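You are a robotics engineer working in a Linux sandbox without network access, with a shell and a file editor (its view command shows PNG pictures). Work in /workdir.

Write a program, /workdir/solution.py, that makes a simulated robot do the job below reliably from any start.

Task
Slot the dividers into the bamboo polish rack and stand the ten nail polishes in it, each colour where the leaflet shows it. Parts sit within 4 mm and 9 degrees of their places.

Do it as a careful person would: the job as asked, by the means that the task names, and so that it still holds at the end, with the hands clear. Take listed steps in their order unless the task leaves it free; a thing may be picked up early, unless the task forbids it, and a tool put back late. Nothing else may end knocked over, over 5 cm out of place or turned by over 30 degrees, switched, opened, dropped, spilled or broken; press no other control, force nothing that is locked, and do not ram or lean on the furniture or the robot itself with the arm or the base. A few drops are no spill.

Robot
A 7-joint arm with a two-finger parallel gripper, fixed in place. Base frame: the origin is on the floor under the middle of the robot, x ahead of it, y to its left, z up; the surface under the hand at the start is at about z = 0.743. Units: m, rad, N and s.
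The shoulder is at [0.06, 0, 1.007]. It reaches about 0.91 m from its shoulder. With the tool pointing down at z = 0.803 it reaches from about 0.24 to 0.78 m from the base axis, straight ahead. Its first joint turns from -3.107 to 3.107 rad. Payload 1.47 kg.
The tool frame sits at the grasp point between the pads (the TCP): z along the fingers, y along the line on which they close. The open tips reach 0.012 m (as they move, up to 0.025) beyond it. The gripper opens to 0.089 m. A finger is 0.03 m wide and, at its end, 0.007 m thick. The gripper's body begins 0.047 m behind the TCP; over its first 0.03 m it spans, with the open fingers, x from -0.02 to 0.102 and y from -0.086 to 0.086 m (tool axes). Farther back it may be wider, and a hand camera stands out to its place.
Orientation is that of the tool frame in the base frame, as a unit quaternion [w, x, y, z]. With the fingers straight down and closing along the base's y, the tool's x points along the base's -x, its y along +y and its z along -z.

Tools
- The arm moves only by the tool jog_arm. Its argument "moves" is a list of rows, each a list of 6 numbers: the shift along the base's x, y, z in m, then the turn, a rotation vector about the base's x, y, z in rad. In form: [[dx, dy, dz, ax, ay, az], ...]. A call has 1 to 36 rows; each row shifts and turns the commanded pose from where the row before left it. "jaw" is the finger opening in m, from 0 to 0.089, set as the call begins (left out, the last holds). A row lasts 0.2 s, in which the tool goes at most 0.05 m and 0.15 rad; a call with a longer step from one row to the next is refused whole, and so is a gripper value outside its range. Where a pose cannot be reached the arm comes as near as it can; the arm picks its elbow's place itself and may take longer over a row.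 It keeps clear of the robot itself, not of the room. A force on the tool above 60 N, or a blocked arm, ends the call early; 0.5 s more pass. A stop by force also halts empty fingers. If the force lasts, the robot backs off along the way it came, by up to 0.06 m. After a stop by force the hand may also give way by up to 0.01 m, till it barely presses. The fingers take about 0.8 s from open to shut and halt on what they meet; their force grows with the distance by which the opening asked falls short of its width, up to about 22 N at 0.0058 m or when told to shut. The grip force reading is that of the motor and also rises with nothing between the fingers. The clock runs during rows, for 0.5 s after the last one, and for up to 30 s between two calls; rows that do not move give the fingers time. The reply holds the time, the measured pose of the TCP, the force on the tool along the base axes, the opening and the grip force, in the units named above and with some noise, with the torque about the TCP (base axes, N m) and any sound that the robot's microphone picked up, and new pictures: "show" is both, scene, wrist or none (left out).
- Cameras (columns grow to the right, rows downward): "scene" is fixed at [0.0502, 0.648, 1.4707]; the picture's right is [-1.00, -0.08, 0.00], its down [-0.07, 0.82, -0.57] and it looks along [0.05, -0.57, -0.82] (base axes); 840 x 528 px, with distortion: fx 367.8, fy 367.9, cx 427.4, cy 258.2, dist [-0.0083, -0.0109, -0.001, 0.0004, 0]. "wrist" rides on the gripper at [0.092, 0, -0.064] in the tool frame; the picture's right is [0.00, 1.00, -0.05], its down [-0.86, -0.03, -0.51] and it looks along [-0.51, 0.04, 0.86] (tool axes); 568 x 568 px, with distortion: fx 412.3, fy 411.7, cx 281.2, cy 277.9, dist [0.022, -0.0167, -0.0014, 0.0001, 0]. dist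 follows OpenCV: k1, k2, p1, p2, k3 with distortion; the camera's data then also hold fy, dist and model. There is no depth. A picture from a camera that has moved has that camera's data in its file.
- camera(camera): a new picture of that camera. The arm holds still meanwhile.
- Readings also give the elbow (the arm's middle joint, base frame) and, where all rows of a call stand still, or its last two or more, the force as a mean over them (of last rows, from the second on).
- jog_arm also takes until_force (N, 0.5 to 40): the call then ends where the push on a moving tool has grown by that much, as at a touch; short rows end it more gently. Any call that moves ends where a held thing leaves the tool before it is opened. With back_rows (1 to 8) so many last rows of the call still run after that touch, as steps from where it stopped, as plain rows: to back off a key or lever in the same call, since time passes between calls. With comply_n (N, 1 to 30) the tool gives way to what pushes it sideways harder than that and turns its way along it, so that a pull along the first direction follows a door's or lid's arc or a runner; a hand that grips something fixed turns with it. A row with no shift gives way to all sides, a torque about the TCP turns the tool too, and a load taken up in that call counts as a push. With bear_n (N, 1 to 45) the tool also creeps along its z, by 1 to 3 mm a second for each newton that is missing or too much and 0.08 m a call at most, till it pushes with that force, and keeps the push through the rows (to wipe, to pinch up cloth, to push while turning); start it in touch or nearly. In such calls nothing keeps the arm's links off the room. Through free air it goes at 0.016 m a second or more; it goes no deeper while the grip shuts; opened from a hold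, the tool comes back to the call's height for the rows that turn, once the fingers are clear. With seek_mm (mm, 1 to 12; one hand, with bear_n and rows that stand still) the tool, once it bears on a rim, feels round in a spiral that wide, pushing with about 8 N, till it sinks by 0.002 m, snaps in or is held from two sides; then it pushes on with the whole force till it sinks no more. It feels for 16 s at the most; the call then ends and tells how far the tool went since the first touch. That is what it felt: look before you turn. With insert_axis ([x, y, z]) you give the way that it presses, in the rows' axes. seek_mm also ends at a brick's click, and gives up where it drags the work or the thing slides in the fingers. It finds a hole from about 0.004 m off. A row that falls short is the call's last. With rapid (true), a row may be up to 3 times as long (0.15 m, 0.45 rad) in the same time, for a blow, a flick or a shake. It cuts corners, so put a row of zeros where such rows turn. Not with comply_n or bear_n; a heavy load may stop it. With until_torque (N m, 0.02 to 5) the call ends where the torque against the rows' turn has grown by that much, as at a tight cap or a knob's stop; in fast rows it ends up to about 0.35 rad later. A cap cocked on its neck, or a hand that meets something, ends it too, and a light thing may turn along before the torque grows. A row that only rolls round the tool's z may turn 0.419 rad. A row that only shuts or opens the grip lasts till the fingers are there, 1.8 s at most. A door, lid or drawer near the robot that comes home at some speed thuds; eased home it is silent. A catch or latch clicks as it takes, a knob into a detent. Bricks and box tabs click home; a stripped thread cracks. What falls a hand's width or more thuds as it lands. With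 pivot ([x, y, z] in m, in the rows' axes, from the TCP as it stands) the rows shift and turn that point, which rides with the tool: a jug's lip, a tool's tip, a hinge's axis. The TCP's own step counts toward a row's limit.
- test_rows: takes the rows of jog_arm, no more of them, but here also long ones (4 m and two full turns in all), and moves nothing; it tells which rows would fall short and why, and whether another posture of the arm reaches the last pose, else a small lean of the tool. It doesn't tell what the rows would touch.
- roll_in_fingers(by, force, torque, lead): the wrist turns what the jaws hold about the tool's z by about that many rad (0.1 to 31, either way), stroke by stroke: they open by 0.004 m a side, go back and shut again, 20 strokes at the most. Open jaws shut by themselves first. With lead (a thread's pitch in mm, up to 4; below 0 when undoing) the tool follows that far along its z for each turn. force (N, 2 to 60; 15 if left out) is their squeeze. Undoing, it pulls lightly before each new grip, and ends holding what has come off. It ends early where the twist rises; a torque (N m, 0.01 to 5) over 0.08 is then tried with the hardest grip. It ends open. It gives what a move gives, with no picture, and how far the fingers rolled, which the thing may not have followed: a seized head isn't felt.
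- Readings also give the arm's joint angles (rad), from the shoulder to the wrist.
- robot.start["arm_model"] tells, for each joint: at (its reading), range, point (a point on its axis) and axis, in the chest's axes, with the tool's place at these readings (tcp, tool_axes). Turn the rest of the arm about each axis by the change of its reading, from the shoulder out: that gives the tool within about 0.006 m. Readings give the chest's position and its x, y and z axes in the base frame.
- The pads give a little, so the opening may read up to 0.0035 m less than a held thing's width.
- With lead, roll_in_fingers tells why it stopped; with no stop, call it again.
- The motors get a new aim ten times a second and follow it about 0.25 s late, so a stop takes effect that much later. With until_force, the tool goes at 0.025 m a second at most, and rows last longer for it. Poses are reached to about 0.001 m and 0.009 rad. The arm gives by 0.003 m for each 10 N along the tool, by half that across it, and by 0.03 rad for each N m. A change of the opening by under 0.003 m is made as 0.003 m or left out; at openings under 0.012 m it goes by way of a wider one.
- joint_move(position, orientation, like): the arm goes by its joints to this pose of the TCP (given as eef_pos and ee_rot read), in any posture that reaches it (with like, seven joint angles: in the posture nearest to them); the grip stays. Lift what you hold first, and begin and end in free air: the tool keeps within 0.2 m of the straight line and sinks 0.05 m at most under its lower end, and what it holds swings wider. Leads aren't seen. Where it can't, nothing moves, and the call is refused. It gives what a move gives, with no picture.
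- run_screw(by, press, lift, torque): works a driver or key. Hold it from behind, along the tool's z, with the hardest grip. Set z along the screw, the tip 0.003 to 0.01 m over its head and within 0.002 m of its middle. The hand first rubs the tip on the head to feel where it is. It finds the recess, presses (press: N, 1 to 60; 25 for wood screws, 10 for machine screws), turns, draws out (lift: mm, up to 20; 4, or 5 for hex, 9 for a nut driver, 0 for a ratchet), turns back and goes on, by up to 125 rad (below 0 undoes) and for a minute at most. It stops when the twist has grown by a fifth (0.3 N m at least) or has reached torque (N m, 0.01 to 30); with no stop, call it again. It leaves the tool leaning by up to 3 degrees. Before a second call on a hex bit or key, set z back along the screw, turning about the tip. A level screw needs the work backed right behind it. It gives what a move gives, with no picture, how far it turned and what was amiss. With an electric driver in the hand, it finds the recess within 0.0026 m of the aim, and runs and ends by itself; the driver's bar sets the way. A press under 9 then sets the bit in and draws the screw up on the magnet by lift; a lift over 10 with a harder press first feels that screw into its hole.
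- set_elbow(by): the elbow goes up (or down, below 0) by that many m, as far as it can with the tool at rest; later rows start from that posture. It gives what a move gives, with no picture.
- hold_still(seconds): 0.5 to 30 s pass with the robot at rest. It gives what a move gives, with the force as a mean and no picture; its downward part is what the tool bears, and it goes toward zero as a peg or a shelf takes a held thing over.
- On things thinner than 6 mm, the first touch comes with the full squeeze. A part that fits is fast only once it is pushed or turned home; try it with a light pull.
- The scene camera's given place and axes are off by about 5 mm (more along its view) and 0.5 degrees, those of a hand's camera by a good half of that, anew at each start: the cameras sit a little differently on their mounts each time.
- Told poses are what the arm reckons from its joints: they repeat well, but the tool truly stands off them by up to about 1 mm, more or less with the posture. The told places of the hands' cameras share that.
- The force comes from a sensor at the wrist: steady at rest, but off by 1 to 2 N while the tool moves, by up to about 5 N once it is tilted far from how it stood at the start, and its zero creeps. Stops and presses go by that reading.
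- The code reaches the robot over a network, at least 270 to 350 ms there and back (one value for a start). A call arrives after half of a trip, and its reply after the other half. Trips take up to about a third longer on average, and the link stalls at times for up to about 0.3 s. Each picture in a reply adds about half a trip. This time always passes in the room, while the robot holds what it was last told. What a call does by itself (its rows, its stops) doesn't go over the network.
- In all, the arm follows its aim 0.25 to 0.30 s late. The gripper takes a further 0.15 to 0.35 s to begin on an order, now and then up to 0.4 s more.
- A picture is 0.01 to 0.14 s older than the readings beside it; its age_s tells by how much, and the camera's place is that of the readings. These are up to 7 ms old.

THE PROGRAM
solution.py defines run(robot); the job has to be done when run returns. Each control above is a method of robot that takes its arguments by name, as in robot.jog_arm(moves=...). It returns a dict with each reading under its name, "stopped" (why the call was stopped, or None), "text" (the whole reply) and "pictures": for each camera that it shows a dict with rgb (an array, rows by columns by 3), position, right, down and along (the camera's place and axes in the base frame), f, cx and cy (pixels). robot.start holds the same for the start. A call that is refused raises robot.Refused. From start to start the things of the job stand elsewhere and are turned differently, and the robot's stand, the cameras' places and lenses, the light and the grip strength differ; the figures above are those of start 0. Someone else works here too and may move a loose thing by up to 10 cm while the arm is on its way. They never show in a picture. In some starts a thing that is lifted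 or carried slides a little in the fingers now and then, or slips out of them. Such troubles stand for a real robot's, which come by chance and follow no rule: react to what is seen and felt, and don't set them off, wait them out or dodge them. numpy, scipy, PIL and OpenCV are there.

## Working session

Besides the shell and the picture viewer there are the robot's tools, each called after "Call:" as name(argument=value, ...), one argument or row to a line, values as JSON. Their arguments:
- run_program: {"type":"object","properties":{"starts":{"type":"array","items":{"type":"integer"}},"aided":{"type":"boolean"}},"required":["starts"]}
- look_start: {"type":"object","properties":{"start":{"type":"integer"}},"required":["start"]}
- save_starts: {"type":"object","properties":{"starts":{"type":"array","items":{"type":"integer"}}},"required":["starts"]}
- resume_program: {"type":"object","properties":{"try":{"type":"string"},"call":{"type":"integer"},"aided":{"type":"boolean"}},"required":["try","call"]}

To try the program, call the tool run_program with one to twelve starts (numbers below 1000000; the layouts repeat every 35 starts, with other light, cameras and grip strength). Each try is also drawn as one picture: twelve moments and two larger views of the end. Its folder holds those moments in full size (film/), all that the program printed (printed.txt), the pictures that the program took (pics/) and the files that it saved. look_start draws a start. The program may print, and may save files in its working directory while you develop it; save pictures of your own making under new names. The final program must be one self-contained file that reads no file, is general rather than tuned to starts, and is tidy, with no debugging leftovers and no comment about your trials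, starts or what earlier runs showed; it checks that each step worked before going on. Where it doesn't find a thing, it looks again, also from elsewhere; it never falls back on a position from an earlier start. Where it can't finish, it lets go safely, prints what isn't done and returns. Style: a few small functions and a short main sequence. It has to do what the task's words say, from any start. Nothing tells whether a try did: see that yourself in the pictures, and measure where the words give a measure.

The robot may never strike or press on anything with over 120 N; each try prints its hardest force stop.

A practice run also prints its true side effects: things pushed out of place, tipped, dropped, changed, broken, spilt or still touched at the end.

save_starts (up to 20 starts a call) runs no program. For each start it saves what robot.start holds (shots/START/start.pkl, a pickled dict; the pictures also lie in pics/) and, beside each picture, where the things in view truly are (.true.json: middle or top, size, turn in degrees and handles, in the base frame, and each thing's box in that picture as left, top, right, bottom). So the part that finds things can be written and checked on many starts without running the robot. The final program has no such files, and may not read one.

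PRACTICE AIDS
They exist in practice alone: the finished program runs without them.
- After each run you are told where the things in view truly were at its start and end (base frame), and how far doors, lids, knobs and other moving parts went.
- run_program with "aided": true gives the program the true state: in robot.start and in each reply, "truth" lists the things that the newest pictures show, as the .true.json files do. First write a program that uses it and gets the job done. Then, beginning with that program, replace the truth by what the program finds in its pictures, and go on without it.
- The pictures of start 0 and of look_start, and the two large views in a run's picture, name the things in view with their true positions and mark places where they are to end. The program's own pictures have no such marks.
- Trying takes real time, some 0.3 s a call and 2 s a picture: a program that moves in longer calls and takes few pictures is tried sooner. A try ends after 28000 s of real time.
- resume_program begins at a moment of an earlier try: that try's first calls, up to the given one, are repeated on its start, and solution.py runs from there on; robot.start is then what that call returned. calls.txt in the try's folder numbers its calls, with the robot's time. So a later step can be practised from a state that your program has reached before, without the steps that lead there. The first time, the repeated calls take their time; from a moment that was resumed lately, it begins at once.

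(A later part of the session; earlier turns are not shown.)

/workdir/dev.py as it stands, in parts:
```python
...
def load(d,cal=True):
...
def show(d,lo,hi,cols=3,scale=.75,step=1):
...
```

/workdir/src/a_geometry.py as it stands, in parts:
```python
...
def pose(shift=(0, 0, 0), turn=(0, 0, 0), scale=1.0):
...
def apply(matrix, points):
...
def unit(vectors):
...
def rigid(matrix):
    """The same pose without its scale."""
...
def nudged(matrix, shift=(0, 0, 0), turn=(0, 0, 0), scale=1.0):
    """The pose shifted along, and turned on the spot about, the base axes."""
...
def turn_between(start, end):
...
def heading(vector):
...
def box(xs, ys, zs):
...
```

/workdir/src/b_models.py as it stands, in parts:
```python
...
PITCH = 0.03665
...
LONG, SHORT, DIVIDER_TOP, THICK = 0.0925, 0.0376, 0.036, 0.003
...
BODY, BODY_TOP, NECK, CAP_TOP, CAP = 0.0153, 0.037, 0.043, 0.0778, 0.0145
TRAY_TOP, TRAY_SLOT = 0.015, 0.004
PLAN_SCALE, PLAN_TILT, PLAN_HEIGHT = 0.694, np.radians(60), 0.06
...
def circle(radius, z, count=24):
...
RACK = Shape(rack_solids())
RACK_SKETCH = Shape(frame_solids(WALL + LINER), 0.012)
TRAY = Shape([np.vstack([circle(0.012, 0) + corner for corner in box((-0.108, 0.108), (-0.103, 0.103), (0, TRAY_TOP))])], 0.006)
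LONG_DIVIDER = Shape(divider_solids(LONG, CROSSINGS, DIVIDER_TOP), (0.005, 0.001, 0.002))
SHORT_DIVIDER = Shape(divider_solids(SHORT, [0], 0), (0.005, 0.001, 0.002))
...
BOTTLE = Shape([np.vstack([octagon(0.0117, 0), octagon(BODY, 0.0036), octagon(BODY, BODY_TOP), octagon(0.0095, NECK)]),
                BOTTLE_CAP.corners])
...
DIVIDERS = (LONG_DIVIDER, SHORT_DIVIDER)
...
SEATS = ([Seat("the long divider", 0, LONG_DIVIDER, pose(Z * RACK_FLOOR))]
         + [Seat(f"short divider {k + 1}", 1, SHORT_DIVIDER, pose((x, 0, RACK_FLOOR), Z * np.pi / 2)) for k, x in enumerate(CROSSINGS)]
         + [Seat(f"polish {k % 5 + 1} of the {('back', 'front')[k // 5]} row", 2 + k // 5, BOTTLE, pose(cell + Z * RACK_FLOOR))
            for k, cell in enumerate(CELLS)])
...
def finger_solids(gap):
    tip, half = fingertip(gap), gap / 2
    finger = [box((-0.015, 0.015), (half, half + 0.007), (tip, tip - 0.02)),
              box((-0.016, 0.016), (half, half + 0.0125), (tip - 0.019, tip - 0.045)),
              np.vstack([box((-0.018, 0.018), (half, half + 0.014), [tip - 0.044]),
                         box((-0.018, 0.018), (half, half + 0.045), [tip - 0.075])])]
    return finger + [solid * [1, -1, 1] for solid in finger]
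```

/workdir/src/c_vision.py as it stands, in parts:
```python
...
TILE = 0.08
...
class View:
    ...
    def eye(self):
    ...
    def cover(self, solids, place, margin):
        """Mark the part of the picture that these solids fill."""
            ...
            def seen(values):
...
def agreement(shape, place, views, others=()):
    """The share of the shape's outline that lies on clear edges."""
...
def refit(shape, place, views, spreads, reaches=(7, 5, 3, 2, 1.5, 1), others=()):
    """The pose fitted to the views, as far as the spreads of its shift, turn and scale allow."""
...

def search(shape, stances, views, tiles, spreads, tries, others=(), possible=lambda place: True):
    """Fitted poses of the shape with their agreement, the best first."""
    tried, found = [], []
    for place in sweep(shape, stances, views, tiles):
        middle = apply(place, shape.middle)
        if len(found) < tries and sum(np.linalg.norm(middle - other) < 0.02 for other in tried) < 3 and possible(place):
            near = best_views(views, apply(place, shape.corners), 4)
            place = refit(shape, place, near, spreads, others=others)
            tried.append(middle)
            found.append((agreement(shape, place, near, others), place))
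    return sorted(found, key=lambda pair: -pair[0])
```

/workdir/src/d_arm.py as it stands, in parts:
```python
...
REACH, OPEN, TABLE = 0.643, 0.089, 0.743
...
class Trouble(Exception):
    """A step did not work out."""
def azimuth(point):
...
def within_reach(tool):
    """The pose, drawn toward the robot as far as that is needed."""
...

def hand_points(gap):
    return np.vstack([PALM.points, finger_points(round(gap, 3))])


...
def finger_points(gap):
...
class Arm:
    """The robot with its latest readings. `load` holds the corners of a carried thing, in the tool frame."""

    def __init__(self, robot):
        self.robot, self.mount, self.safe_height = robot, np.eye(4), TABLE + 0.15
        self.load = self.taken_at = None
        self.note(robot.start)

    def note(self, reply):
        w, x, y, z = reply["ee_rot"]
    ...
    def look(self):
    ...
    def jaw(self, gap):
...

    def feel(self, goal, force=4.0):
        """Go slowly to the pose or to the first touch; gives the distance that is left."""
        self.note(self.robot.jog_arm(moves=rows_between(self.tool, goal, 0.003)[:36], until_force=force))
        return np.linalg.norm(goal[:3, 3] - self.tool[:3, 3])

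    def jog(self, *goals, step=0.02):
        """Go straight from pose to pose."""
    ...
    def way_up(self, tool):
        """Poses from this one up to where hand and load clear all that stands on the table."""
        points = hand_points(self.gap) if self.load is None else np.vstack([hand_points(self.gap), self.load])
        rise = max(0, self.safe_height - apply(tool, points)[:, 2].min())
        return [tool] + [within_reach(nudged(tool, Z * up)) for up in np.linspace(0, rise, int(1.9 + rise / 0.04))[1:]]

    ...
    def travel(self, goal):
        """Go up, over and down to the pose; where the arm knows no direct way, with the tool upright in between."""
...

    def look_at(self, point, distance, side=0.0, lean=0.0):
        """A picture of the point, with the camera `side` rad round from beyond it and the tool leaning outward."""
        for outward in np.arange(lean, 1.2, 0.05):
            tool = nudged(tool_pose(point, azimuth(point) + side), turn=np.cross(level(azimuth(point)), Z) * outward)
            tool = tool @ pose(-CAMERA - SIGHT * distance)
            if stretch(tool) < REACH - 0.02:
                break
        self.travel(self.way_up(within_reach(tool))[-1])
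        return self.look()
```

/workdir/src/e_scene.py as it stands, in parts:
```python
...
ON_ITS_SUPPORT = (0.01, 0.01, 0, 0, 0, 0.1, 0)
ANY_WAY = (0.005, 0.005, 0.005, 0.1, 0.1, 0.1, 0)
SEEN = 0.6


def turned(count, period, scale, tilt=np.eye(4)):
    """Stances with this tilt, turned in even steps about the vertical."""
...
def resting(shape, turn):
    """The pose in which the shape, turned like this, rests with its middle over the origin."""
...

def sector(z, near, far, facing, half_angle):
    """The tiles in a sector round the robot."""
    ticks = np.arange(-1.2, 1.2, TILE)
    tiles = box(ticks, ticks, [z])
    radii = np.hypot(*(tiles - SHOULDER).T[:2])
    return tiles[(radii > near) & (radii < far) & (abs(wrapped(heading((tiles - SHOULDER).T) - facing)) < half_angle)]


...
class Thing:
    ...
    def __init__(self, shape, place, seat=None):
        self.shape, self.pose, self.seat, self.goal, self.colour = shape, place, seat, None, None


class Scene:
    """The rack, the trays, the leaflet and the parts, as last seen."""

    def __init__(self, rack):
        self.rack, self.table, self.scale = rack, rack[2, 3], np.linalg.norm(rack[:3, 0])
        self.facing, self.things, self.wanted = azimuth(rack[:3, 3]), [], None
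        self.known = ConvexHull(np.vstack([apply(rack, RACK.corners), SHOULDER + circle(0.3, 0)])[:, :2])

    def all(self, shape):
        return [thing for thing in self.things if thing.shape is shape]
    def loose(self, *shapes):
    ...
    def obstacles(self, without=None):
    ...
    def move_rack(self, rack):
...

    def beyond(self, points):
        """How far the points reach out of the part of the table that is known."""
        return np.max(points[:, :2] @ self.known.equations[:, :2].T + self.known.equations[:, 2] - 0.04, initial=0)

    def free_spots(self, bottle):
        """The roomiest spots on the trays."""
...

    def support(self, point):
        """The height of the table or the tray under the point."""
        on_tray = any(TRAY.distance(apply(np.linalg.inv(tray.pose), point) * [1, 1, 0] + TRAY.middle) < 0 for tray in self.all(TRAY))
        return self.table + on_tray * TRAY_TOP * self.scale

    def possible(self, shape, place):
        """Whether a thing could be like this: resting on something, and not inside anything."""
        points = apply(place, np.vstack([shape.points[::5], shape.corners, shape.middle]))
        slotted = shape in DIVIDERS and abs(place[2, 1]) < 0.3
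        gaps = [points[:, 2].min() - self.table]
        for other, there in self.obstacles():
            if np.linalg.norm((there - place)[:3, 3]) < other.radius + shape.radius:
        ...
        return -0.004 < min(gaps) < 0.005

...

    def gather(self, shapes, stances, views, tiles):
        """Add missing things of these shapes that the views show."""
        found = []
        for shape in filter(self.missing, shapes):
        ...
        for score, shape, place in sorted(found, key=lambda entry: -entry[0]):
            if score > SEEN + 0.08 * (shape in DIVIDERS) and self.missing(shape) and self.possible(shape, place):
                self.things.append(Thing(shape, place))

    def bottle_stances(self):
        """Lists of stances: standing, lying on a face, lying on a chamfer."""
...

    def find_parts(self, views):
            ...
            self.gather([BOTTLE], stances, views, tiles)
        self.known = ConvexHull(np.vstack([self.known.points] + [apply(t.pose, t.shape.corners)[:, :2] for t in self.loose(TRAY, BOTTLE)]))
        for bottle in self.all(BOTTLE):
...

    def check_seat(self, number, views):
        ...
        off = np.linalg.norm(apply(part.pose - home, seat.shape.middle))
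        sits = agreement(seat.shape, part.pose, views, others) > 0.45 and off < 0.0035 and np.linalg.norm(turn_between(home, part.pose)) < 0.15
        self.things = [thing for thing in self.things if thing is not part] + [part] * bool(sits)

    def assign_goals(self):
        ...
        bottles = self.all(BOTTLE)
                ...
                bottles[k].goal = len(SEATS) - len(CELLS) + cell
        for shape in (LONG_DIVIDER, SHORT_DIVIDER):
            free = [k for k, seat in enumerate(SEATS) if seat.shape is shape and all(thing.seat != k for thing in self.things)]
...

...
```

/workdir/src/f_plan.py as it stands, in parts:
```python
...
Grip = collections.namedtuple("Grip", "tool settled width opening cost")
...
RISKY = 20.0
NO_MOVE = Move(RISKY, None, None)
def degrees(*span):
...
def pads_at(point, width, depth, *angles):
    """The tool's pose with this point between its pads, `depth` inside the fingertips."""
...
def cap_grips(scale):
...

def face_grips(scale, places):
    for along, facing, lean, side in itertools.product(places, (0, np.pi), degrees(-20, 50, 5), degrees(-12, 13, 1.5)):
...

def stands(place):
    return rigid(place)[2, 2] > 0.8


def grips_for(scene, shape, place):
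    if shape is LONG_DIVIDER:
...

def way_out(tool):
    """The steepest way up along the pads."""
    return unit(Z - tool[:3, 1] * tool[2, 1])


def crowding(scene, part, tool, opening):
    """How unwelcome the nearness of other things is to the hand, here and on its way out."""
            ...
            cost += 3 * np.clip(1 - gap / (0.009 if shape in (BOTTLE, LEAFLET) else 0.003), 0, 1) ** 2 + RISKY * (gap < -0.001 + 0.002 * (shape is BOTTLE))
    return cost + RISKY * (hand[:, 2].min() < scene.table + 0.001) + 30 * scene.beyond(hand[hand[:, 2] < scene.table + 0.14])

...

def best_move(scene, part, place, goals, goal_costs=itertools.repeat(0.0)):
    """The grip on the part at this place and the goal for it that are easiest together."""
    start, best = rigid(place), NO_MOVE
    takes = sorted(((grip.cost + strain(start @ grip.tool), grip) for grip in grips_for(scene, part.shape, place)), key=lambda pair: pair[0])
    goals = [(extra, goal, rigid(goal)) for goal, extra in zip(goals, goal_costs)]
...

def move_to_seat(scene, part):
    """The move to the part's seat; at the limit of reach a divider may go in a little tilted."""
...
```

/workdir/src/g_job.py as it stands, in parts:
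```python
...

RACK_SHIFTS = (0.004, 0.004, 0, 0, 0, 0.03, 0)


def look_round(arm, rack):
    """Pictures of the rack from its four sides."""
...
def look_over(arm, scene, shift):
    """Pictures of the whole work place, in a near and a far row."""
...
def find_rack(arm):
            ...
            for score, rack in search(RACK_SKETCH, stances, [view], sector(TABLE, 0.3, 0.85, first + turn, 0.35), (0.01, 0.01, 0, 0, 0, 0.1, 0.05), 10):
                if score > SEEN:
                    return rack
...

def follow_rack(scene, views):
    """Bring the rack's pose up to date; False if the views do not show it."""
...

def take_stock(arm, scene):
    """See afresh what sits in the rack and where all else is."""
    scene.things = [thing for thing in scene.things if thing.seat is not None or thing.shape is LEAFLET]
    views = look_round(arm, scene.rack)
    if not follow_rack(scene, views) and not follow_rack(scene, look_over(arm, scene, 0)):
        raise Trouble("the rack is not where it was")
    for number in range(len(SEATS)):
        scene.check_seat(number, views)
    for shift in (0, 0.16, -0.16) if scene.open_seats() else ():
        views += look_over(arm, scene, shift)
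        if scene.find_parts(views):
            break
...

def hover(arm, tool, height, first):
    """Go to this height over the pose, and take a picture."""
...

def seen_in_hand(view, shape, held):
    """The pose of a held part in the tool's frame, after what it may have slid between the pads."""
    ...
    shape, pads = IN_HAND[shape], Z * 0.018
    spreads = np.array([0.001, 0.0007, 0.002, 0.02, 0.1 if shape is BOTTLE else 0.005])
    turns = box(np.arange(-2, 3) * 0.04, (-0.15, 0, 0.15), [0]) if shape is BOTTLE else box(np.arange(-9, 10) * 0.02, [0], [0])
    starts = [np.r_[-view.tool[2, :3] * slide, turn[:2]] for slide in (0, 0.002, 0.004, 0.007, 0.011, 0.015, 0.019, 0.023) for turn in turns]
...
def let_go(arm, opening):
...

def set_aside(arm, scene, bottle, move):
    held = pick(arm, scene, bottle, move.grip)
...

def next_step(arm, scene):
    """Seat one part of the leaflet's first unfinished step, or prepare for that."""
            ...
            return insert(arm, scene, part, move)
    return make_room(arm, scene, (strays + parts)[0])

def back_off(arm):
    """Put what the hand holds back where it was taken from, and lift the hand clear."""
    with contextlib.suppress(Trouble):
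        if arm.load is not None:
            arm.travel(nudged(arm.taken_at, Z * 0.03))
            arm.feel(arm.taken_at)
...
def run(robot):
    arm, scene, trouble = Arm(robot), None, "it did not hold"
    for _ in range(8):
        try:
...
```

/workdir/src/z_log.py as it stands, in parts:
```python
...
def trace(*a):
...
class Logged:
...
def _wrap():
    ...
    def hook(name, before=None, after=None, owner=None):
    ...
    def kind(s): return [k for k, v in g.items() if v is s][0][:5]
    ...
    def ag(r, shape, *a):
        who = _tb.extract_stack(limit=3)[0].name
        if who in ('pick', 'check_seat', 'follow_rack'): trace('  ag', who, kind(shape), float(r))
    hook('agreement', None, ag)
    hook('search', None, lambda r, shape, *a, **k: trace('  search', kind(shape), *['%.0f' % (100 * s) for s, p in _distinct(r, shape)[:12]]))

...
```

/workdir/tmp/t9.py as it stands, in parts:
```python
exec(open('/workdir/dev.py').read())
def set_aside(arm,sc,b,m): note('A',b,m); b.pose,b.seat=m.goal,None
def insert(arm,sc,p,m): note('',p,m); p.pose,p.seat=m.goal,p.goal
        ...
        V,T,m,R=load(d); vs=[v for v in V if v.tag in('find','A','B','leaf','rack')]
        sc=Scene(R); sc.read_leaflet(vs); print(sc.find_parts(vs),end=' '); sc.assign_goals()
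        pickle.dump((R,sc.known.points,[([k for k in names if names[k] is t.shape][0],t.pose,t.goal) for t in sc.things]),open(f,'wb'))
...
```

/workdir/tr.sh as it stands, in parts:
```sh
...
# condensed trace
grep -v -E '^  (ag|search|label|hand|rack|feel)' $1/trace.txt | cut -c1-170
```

View /workdir/tmp/m.jpg

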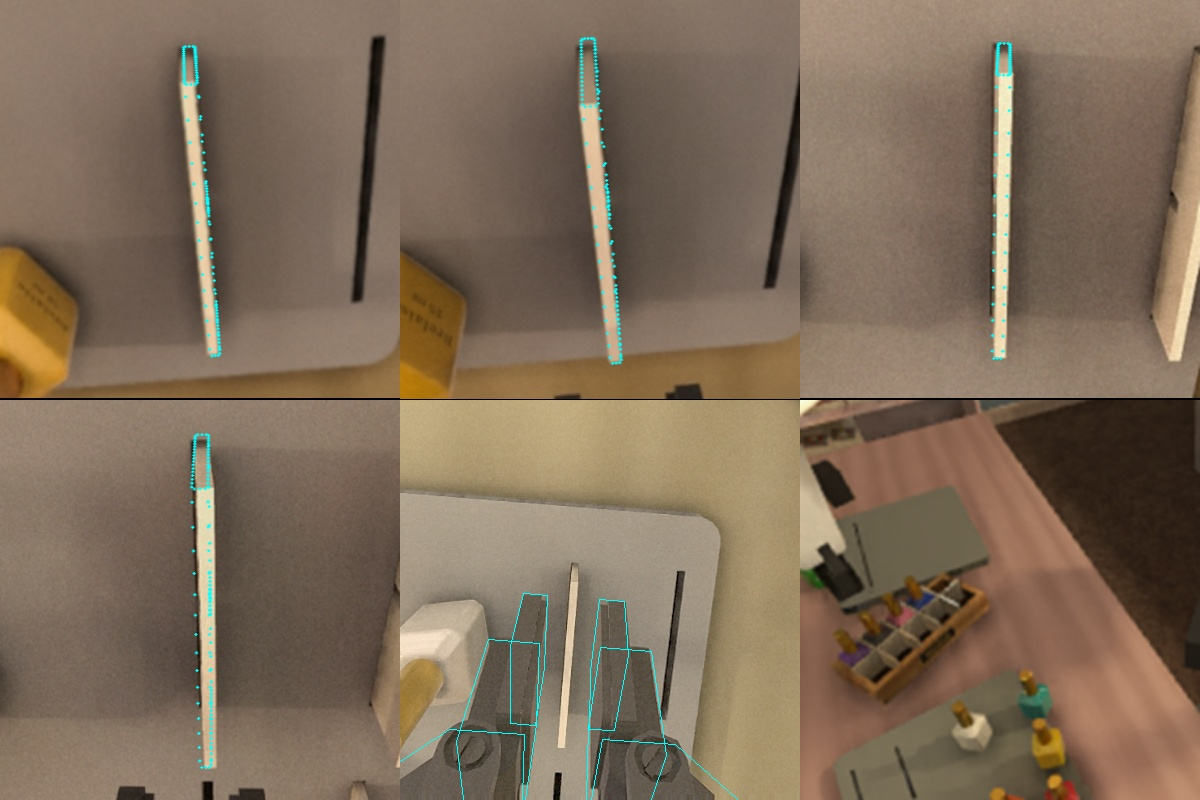

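```bash
cd /workdir && cp -r src src_v1 && python3 - <<'E'
def edit(p,*pairs):
    s=open(p).read()
    for a,b in pairs:
        if isinstance(a,tuple):
            i=s.index(a[0]); j=s.index(a[1],i) if a[1] else len(s); s=s[:i]+b+s[j:]
        else:
            assert a in s,a; s=s.replace(a,b)
    open(p,'w').write(s)
import inspect
open('tmp/ed.py','w').write('''def edit(p,*pairs):
    s=open(p).read()
    for a,b in pairs:
        if isinstance(a,tuple):
            i=s.index(a[0]); j=s.index(a[1],i) if a[1] else len(s); s=s[:i]+b+s[j:]
        else:
            assert a in s,a; s=s.replace(a,b)
    open(p,'w').write(s)
''')
edit('src/b_models.py',(('              np.vstack([box((-0.018','    return finger +'),'''              np.vstack([box((-0.018, 0.018), (half, half + width), [tip - back]) for width, back in ((0.019, 0.043), (0.043, 0.062), (0.048, 0.08))])]
'''))
edit('src/c_vision.py',('def search(','''def relocate(shape, place, views, others):
    """The best of the poses near this one on the same support, and its agreement."""
    poses = [refit(shape, pose(shift) @ place, views, (0.003, 0.003, 0, 0, 0, 0.04, 0), (5, 3, 2, 1.5, 1), others)
             for shift in [0 * Z, *circle(0.0035, 0, 6)]]
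    return max(((agreement(shape, near, views, others), near) for near in poses), key=lambda pair: pair[0])


def search('''))
edit('src/d_arm.py',
('''`load` holds the corners of a carried thing, in the tool frame."""''','''`load` is the part that it carries, and `held` its pose in the tool's frame."""'''),
('self.load = self.taken_at = None','self.load = self.held = None'),
('np.vstack([hand_points(self.gap), self.load])','np.vstack([hand_points(self.gap), apply(self.held, self.load.shape.corners)])'),
('''    def feel(self''','''    def pinch(self):
        """Shut the fingers with their tips resting on what is just below them."""
        self.feel(nudged(self.tool, -Z * 0.012), 2.5)
        self.note(self.robot.jog_arm(moves=[[0.0] * 6] * 8, jaw=0.0, bear_n=2.0))

    def feel(self'''),
('''    def look_at(self''','''    def approach(self, tool, height):
        """Go to this height over the pose: straight if the hand is over it already."""
        goal = within_reach(nudged(tool, way_out(tool) * height))
        aside = np.cross((goal - self.tool)[:3, 3], way_out(tool))
        if np.linalg.norm(aside) < 0.03 and np.linalg.norm(turn_between(self.tool, goal)) < 0.3:
            self.jog(goal)
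        else:
            self.travel(goal)

    def look_at(self'''),
('''def hand_points(''','''def way_out(tool):
    """The steepest way up along the pads."""
    return unit(Z - tool[:3, 1] * tool[2, 1])


def hand_points('''))
edit('src/e_scene.py',
('SEEN = 0.6\n','FLAT = pose(turn=X * np.pi / 2)\n'),
('''def sector(''','''def stands(place):
    return rigid(place)[2, 2] > 0.8


def sector('''),
('''self.facing, self.things, self.wanted = azimuth(rack[:3, 3]), [], None''','''self.facing, self.things, self.bumps, self.wanted = azimuth(rack[:3, 3]), [], [], None'''),
('''"""The rack, the trays, the leaflet and the parts, as last seen."""''','''"""The rack, the trays, the leaflet and the parts as last seen, and the poses in which the hand met something."""'''),
('self.goal, self.colour = shape, place, seat, None, None','self.goal, self.colour, self.moves = shape, place, seat, None, None, 0'),
('''    def beyond(''','''    def follow_rack(self, views):
        """Bring the rack's pose up to date; False if the views do not show it near where it was."""
        score, rack = relocate(RACK, self.rack, views, self.obstacles()[1:])
        if score > 0.5:
            self.move_rack(rack)
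        return score > 0.5

    def search_rack(self, views):
        stances = [nudged(pose(-self.rack[:3, 3]) @ self.rack, turn=Z * turn) for turn in degrees(-60, 61, 4)]
        tiles = self.rack[:3, 3] + box(*[TILE * np.arange(-1.5, 2)] * 2, [0])
        for score, rack in search(RACK_SKETCH, stances, views, tiles, ON_ITS_SUPPORT, 15)[:1]:
            if score > 0.35:
                self.move_rack(rack)

    def beyond('''),
(('    def support(','    def possible('),'''    def ledges(self, divider):
        """The free poses in which the divider lies on a tray with its upper edge jutting out."""
        poses = [tray.pose @ pose(turn=Z * side * np.pi / 2) @ pose((along, 0.004 - TRAY_HALVES[1 - side % 2], TRAY_TOP)) @ resting(divider.shape, FLAT)
                 for tray in self.all(TRAY) for side in range(4) for along in (-0.06, 0, 0.06)]
        return [place for place in poses if all(
            shape is TRAY or shape.distance(apply(np.linalg.inv(there) @ place, divider.shape.points)).min() > 0.006
            for shape, there in self.obstacles(divider))]

    def support(self, points):
        """The height of the table or the tray under each point."""
        on_trays = sum(TRAY.distance(apply(np.linalg.inv(tray.pose), points) * [1, 1, 0] + TRAY.middle) < 0.001 for tray in self.all(TRAY))
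        return self.table + on_trays * TRAY_TOP * self.scale

'''),
('np.vstack([shape.points[::5], shape.corners, shape.middle])','np.vstack([shape.points[::5], shape.corners] + [solid.mean(axis=0) for solid in shape.solids])'),
('def gather(self, shapes, stances, views, tiles):\n        """Add missing things of these shapes that the views show."""\n        found = []',
 'def gather(self, shapes, stances, views, least):\n        """Add the missing things of these shapes that the views show with at least this agreement."""\n        found, tiles = [], sector(self.table, 0.25, 0.97, self.facing, 1.15)'),
('score > SEEN + 0.08 * (shape in DIVIDERS)','score > least'),
(('    def bottle_stances(','        self.known = ConvexHull(np.vstack([self.known'),'''    def stances(self, shape, tilt, count, period=2 * np.pi):
        """The ways in which the shape, tilted like this, can rest on the table or on a tray."""
        return [pose(Z * up * self.scale) @ stance for stance in turned(count, period, self.scale, resting(shape, tilt)) for up in (0, TRAY_TOP)]

    def find_parts(self, views, least):
        """Look for what is still missing, upright things first; True once all is found."""
        self.gather([TRAY], turned(45, np.pi, self.scale), views, least - 0.08)
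        slotted = [pose(Z * TRAY_SLOT, Z * heading(tray.pose[:3, axis]), self.scale) for tray in self.all(TRAY) for axis in (0, 1)]
        self.gather(DIVIDERS, slotted, views, least)
        self.gather([BOTTLE], self.stances(BOTTLE, np.eye(4), 6, np.pi / 2), views, least)
        for roll in (0, np.pi / 4):
            self.gather([BOTTLE], self.stances(BOTTLE, FLAT @ pose(turn=Z * roll), 30), views, least)
        for tilt in np.radians([90, 60, 120, 25]):
            self.gather(DIVIDERS, self.stances(SHORT_DIVIDER, pose(turn=X * tilt), 72), views, least)
'''),
('others) > 0.45 and off','others) > 0.57 and off'),
('for shape in (LONG_DIVIDER, SHORT_DIVIDER):','for shape in DIVIDERS:'))
edit('src/b_models.py',('TRAY_TOP, TRAY_SLOT = 0.015, 0.004','TRAY_HALVES, TRAY_TOP, TRAY_SLOT = (0.12, 0.115), 0.015, 0.004'))
edit('src/f_plan.py',
(('def face_grips(','def crowding('),'''def face_grips(scale, divider):
    """Grips on the faces, over the upper edge; the pads may meet them askew."""
    places = PITCH * np.arange(-2, 3) if divider.shape is LONG_DIVIDER else (-0.028, -0.021, 0.021, 0.028)
    leans, sides = (degrees(-20, 50, 5), degrees(-12, 13, 1.5)) if stands(divider.pose) else (degrees(-20, 30, 10), degrees(-36, 37, 6))
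    for along, facing, lean, side in itertools.product(places, (0, np.pi), leans, sides):
        point = np.array([along * scale, 0, DIVIDER_TOP * scale - 0.005])
        tool, settled = (pads_at(point, THICK, 0.007 - 0.008 * abs(np.sin(lean)) - 0.003 * abs(side), facing, lean, across) for across in (side, 0))
        yield Grip(tool, settled, THICK * scale, 0.014, 1.5 * abs(lean) + 12 * abs(along) + abs(side) * (15 if stands(divider.pose) else 2))


def lying_grips(scene, part):
    """Grips from above across a part that lies, and from end to end."""
    def hold(point, across, sides, cost, width=None):
        across = unit(across * [1, 1, 0])
        return apply(part.pose, point), heading(across) + np.pi / 2, width or np.ptp(apply(part.pose, part.shape.corners) @ across), sides, cost
    axis, middle = part.pose[:3, 2 if part.shape is BOTTLE else 0], part.shape.middle
    holds = [hold(middle, axis, [0], 2.0), hold(Z * 0.024 if part.shape is BOTTLE else middle, np.cross(Z, axis), [0], 0.0)]
    if part.shape is BOTTLE:
        holds.append(hold(Z * 0.061, np.cross(Z, axis), degrees(-24, 25, 12), 0.5, CAP * scene.scale))
    for (point, facing, width, sides, cost), back, lean in itertools.product(holds, (0, np.pi), degrees(-20, 65, 10)):
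        for side in sides if width < OPEN - 0.004 else []:
            tool, opening = pads_at(point, width, 0.009, facing + back, lean, side), min(OPEN, width + 0.011)
            fingers = apply(tool, np.vstack([finger_points(round(gap, 3)) for gap in (width, opening)]))
            rise = max(0, np.max(scene.support(fingers) - fingers[:, 2]) + 0.0025)
            tool = np.linalg.inv(rigid(part.pose)) @ nudged(tool, way_out(tool) * rise / np.cos(side))
            if fingers[:, 2].min() + rise < point[2] + 0.003:
                yield Grip(tool, tool, width, opening, cost + 0.5 * abs(lean) + 4 * abs(side) + 100 * rise)


'''),
('''    return cost + RISKY * (hand''','''    cost += 5 * sum(np.linalg.norm((bump - tool)[:3, 3]) < 0.015 and np.linalg.norm(turn_between(bump, tool)) < 0.6 for bump in scene.bumps)
    return cost + RISKY * (hand'''),
('def best_move(scene, part, place, goals, goal_costs=itertools.repeat(0.0)):\n    """The grip on the part at this place and the goal for it that are easiest together."""\n    start, best = rigid(place), NO_MOVE',
 'def best_move(scene, part, grips, goals, goal_costs=itertools.repeat(0.0)):\n    """The grip on the part and the goal for it that are easiest together."""\n    start, best = rigid(part.pose), NO_MOVE'),
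('for grip in grips_for(scene, part.shape, place))','for grip in grips)'),
(('def move_to_seat(',None),'''def bottle_grips(scene, bottle):
    return cap_grips(scene.scale) if stands(bottle.pose) else lying_grips(scene, bottle)


def move_to_seat(scene, part):
    """The move to the part's seat; at the limit of reach a divider may go in a little tilted."""
    seat = scene.rack @ SEATS[part.goal].pose
    if part.shape is BOTTLE:
        return best_move(scene, part, cap_grips(scene.scale), [seat @ turn for turn in turned(4, 2 * np.pi, 1)]) if stands(part.pose) else NO_MOVE
    ways = list(itertools.product(turned(2, 2 * np.pi, 1), degrees(-6, 7, 1.5)))
    return best_move(scene, part, face_grips(scene.scale, part), [seat @ turn @ pose(turn=X * tilt) for turn, tilt in ways],
                     [50 * abs(tilt) for _, tilt in ways])


def move_to_spot(scene, bottle, spots):
    return best_move(scene, bottle, bottle_grips(scene, bottle), [pose(spot) @ turn for spot in spots for turn in turned(12, 2 * np.pi, scene.scale)])


def detour(scene, part, goals, next_move):
    """The move of a lying part to that one of the goals from which the next move is easy too."""
    now, costs = part.pose, []
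    for part.pose in goals:
        move = next_move(scene, part)
        costs.append(0.7 * move.cost if move.grip else RISKY)
    part.pose = now
    return best_move(scene, part, lying_grips(scene, part), goals, costs)


def move_aside(scene, part):
    """The move that makes the part easier to take: a bottle to a free spot, a fallen divider to the edge of a tray."""
    if part.shape is not BOTTLE:
        return NO_MOVE if stands(part.pose) else detour(scene, part, scene.ledges(part), move_to_seat)
    spots = scene.free_spots(part)
    move = move_to_spot(scene, part, spots)
    if move.cost < 6 or stands(part.pose):
        return move
    roll = np.pi / 4 * round(heading(part.pose[2, :2]) / (np.pi / 4))
    flat = resting(BOTTLE, pose(turn=-Y * np.pi / 2) @ pose(turn=-Z * roll))
    lying = [pose(spot, Z * (azimuth(spot) + turn), scene.scale) @ flat for spot in spots for turn in np.radians([-80, -50, 50, 80])]
    return min(move, detour(scene, part, lying, functools.partial(move_to_spot, spots=spots[:2])), key=lambda way: way.cost)


'''))
edit('src/g_job.py',
('RACK_SHIFTS = (0.004, 0.004, 0, 0, 0, 0.03, 0)\n\n\n',''),
('if score > SEEN:','if score > 0.6:'),
(('def follow_rack(','def take_stock'),'''def watch_rack(arm, scene):
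    """Pictures from all round the rack, which is searched for if it has been moved."""
    for attempt in range(3):
        views = look_round(arm, scene.rack)
        if scene.follow_rack(views):
            return views
        scene.search_rack(views + look_over(arm, scene, 0) if attempt else views)
    raise Trouble("the rack is not where it was")


'''),
(('    views = look_round(arm, scene.rack)\n    if not follow','    for number in'),'    views = watch_rack(arm, scene)\n'),
('for shift in (0, 0.16, -0.16) if','for shift, least in ((0, 0.72), (0.16, 0.68), (-0.16, 0.64)) if'),
('scene.find_parts(views)','scene.find_parts(views, least)'),
(('def hover(','def seen_in_hand'),'''BESIDE = np.array([(0, 0), (0, 0), (2, 0), (-2, 0), (0, 2.5), (0, -2.5), (4, 0), (-4, 0), (1, 1), (-1, -1), (2.5, -2.5), (-2.5, 2.5)]) / 1000


def pick(arm, scene, part, grip):
    """Take the part, seeing on the way down that it is still there."""
    arm.jaw(grip.opening)
    views = []
    for height in (0.11, 0.04):
        arm.approach(rigid(part.pose) @ grip.tool, height)
        views.append(arm.look())
        score, part.pose = relocate(part.shape, part.pose, views, scene.obstacles(part))
        if min(score, agreement(part.shape, part.pose, views[-1:], scene.obstacles(part))) < 0.4:
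            raise Trouble("a part is not where it was")
    tool = rigid(part.pose) @ grip.tool
    arm.approach(tool, 0.035)
    if arm.feel(tool, 5.0) > 0.004:
        scene.bumps.append(tool)
        raise Trouble("the fingers met something")
    arm.pinch() if part.shape in DIVIDERS and grip.width > 2 * THICK else arm.jaw(0)
    if arm.gap < grip.width - 0.0025:
        let_go(arm, grip.opening)
        raise Trouble("the fingers did not close on the part")
    arm.load, arm.held = part, np.linalg.inv(grip.settled) @ pose(scale=scene.scale)
    scene.things.remove(part)
    arm.jog(nudged(tool, Z * 0.02), step=0.005)
    if arm.gap > grip.width + 0.003:
        raise Trouble("a part sits askew in the fingers")


'''),
('(0.001, 0.0007, 0.002, 0.02, 0.1 if' if 0 else 'np.array([0.001, 0.0007, 0.002, 0.02, 0.1 if shape is BOTTLE else 0.005])','np.array([0.0007, 0.0005, 0.003, 0.01, 0.1] if shape is BOTTLE else [0.001, 0.0007, 0.002, 0.02, 0.005])'),
('box(np.arange(-2, 3) * 0.04, (-0.15, 0, 0.15), [0])','box((-0.06, 0, 0.06), (-0.15, 0, 0.15), [0])'),
(('def set_aside(','def next_step'),'''def set_aside(arm, scene, part, move):
    pick(arm, scene, part, move.grip)
    arm.approach(move.goal @ np.linalg.inv(arm.held), 0.05)
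    arm.held = seen_in_hand(arm.look(), part.shape, arm.held)
    tool = move.goal @ np.linalg.inv(arm.held)
    arm.jog(nudged(tool, Z * 0.015))
    if arm.feel(nudged(tool, -Z * 0.005), 3.0) > 0.012:
        raise Trouble("the spot for a part is not free")
    let_go(arm, move.grip.opening)
    part.pose, part.seat, part.moves = move.goal, None, part.moves + 1
    scene.things.append(part)


def line_up(arm, scene, seat, held, height):
    """Bring the load over its seat and see where both are; False if the rack had been moved."""
    arm.approach(scene.rack @ seat @ np.linalg.inv(arm.held), height)
    view = arm.look()
    arm.held = seen_in_hand(view, arm.load.shape, held)
    view.cover(arm.load.shape.solids, arm.tool @ arm.held, 8)
    if scene.follow_rack([view]):
        return True
    watch_rack(arm, scene)
    return False


def insert(arm, scene, part, move):
    """Carry the part to its seat and ease it in, trying a little beside it where it meets an edge."""
    seat, clear = np.linalg.inv(scene.rack) @ move.goal, DIVIDER_TOP * scene.scale + 0.012
    pick(arm, scene, part, move.grip)
    held = arm.held
    line_up(arm, scene, seat, held, 0.13)
    for x, y in BESIDE:
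        if line_up(arm, scene, seat, held, clear):
            tool = scene.rack @ seat @ pose((x, y, 0)) @ np.linalg.inv(arm.held)
            arm.jog(nudged(tool, Z * (clear - 0.003)))
            if arm.feel(nudged(tool, -Z * 0.002)) < 0.016:
                let_go(arm, move.grip.opening)
                part.pose, part.seat = scene.rack @ seat, part.goal
                scene.things.append(part)
                return
    raise Trouble(f"{SEATS[part.goal].name} does not go in")


def make_room(arm, scene, parts):
    """Move one of the parts, or else a bottle next to one, to where it is easier to take or out of the way."""
    def distance(thing):
        return min(part.shape.distance(apply(np.linalg.inv(part.pose) @ thing.pose, thing.shape.middle)) for part in parts)
    for thing in parts + sorted(scene.loose(BOTTLE), key=distance):
        if thing.moves < (1 if stands(thing.pose) else 2) and distance(thing) < 0.12:
            move = move_aside(scene, thing)
            if move.grip:
                return set_aside(arm, scene, thing, move)
    raise Trouble(f"there is no safe grip for {SEATS[parts[0].goal].name}")


'''),
('(strays + parts)[0])','strays or parts)'),
(('            arm.travel(nudged(arm.taken_at','    with contextlib.suppress(Trouble):\n        if arm.load is not None:\n            arm.feel(nudged(arm.tool'),'''            tool = arm.load.pose @ np.linalg.inv(arm.held)
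            arm.approach(tool, 0.03)
            arm.feel(tool)
'''),
('range(8)','range(12)'))
edit('src/z_log.py',("('pick', 'check_seat', 'follow_rack')","('pick', 'check_seat')"),
("    hook('search',","    hook('relocate', None, lambda r, shape, p, *a: trace('  rel', kind(shape), float(r[0]), (r[1] - p)[:2, 3] * 1000))\n    hook('search',"))
E
sed -i 's/(ag|search/(ag|rel|search/' tr.sh; sed -i 's/find_parts(vs)/find_parts(vs,.7)/; s/b.pose,b.seat=m.goal,None/b.pose,b.seat=m.goal,None; b.moves+=1/' tmp/t9.py; ./build.sh; python3 tmp/t9.py 0 > tmp/o0.txt & python3 tmp/t9.py 1 > tmp/o1.txt; wait; cat tmp/o0.txt tmp/o1.txt | sed -E 's/ [0-9]+:[012]\.[0-9]//g'
```

```text
built 1253
start31 A9:2.0(w30 50>40 ^) A7:3.8(w30 30>30 _) A7:1.8(w30 50>40 ^) A14:2.2(w30 10>10 _) A14:1.8(w14 30>60 ^) A12:1.8(w14 30>60 ^) t12
_start0 t4
start10 t4
start12 0:3.6(w3 25>25 ^) A13:2.0(w30 50>40 ^) t5
start20 4:5.6(w3 15>15 ^) t5
start32 0:3.7(w3 8>5 ^) 3:3.3(w3 35>35 ^) A12:1.9(w16 30>60 ^) t7
_start4 A9:5.6(w30 50>50 _) A9:2.7(w14 40>50 ^) t8
_start8 0:7.1(w3 32>30 ^) t4
_start1 t4
start11 0:3.2(w3 15>15 ^) t4
start18 A13:3.0(w29 30>30 _) A13:1.8(w14 30>60 ^) t8
_start3 1:3.4(w3 15>15 ^) t8
start34 A5:2.5(w28 20>20 _) A5:1.8(w13 30>60 ^) A7:1.7(w28 10>10 _) A7:1.7(w13 30>60 ^) A14:2.7(w13 32>60 ^) t13
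_start6 A12:2.8(w32 30>30 _) A12:1.7(w15 30>60 ^) t8
```

```bash
cd /workdir && ls && wc -l src/*.py && cat build.sh && cat chk.py
```

```text
build.sh
chk.py
dev.py
pics
runs
shots
solution.py
src
src_v1
start0
tmp
tr.sh
  117 src/a_geometry.py
   94 src/b_models.py
  205 src/c_vision.py
  170 src/d_arm.py
  216 src/e_scene.py
  134 src/f_plan.py
  235 src/g_job.py
   82 src/z_log.py
 1253 total
#!/bin/bash
cd /workdir
if [ "$1" = final ]; then cat src/[a-y]_*.py > solution.py; else cat src/[a-z]_*.py > solution.py; fi
python3 -c "import solution; print('built', len(open('solution.py').readlines()))"
exec(open('/workdir/dev.py').read())
for d in sorted(glob.glob('/workdir/runs/%s_*'%sys.argv[1])):
    J=calls(d); T=[l['truth'] for l in J['log'] if l.get('truth') and sum('polish' in t['name'] and 'tray' not in t['name'] or 'divider' in t['name'] for t in l['truth'])==16]
    out=d[-12:]
    if T:
        T=[t for t in T[-1] if 'tray' not in t['name']]; r=T[0]; s=r['size'][2]/.034
        s=float(re.search(r'scale (\S+)',open(d+'/trace.txt').read())[1]); R=true_pose(r,s); P=[apply(np.linalg.inv(R),t['centre']) for t in T[1:16]]; P[1:5]=sorted(P[1:5],key=lambda p:p[0])
        e=[np.linalg.norm(p-apply(q.pose,q.shape.middle))*1000 for p,q in zip(P,SEATS)]
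        out+=' max %.1f mm %.0f deg'%(max(e),max(abs(wrapped(t['yaw']-r['yaw'],90)) for t in T[1:16]))
    tr=open(d+'/trace.txt').read().split('\n'); last=''
    print(out)
    for l in tr:
        if 'INSERT' in l or 'ASIDE' in l: last=' '.join(l.split()[:4]); nf=0
        if l.startswith('  feel'):
            nf+=1
            if nf==3: print('    retry in',last)
        if 'TROUBLE' in l or 'REFUSED' in l or l.startswith('   !'): print('   ',last,'|',l[:110])
```

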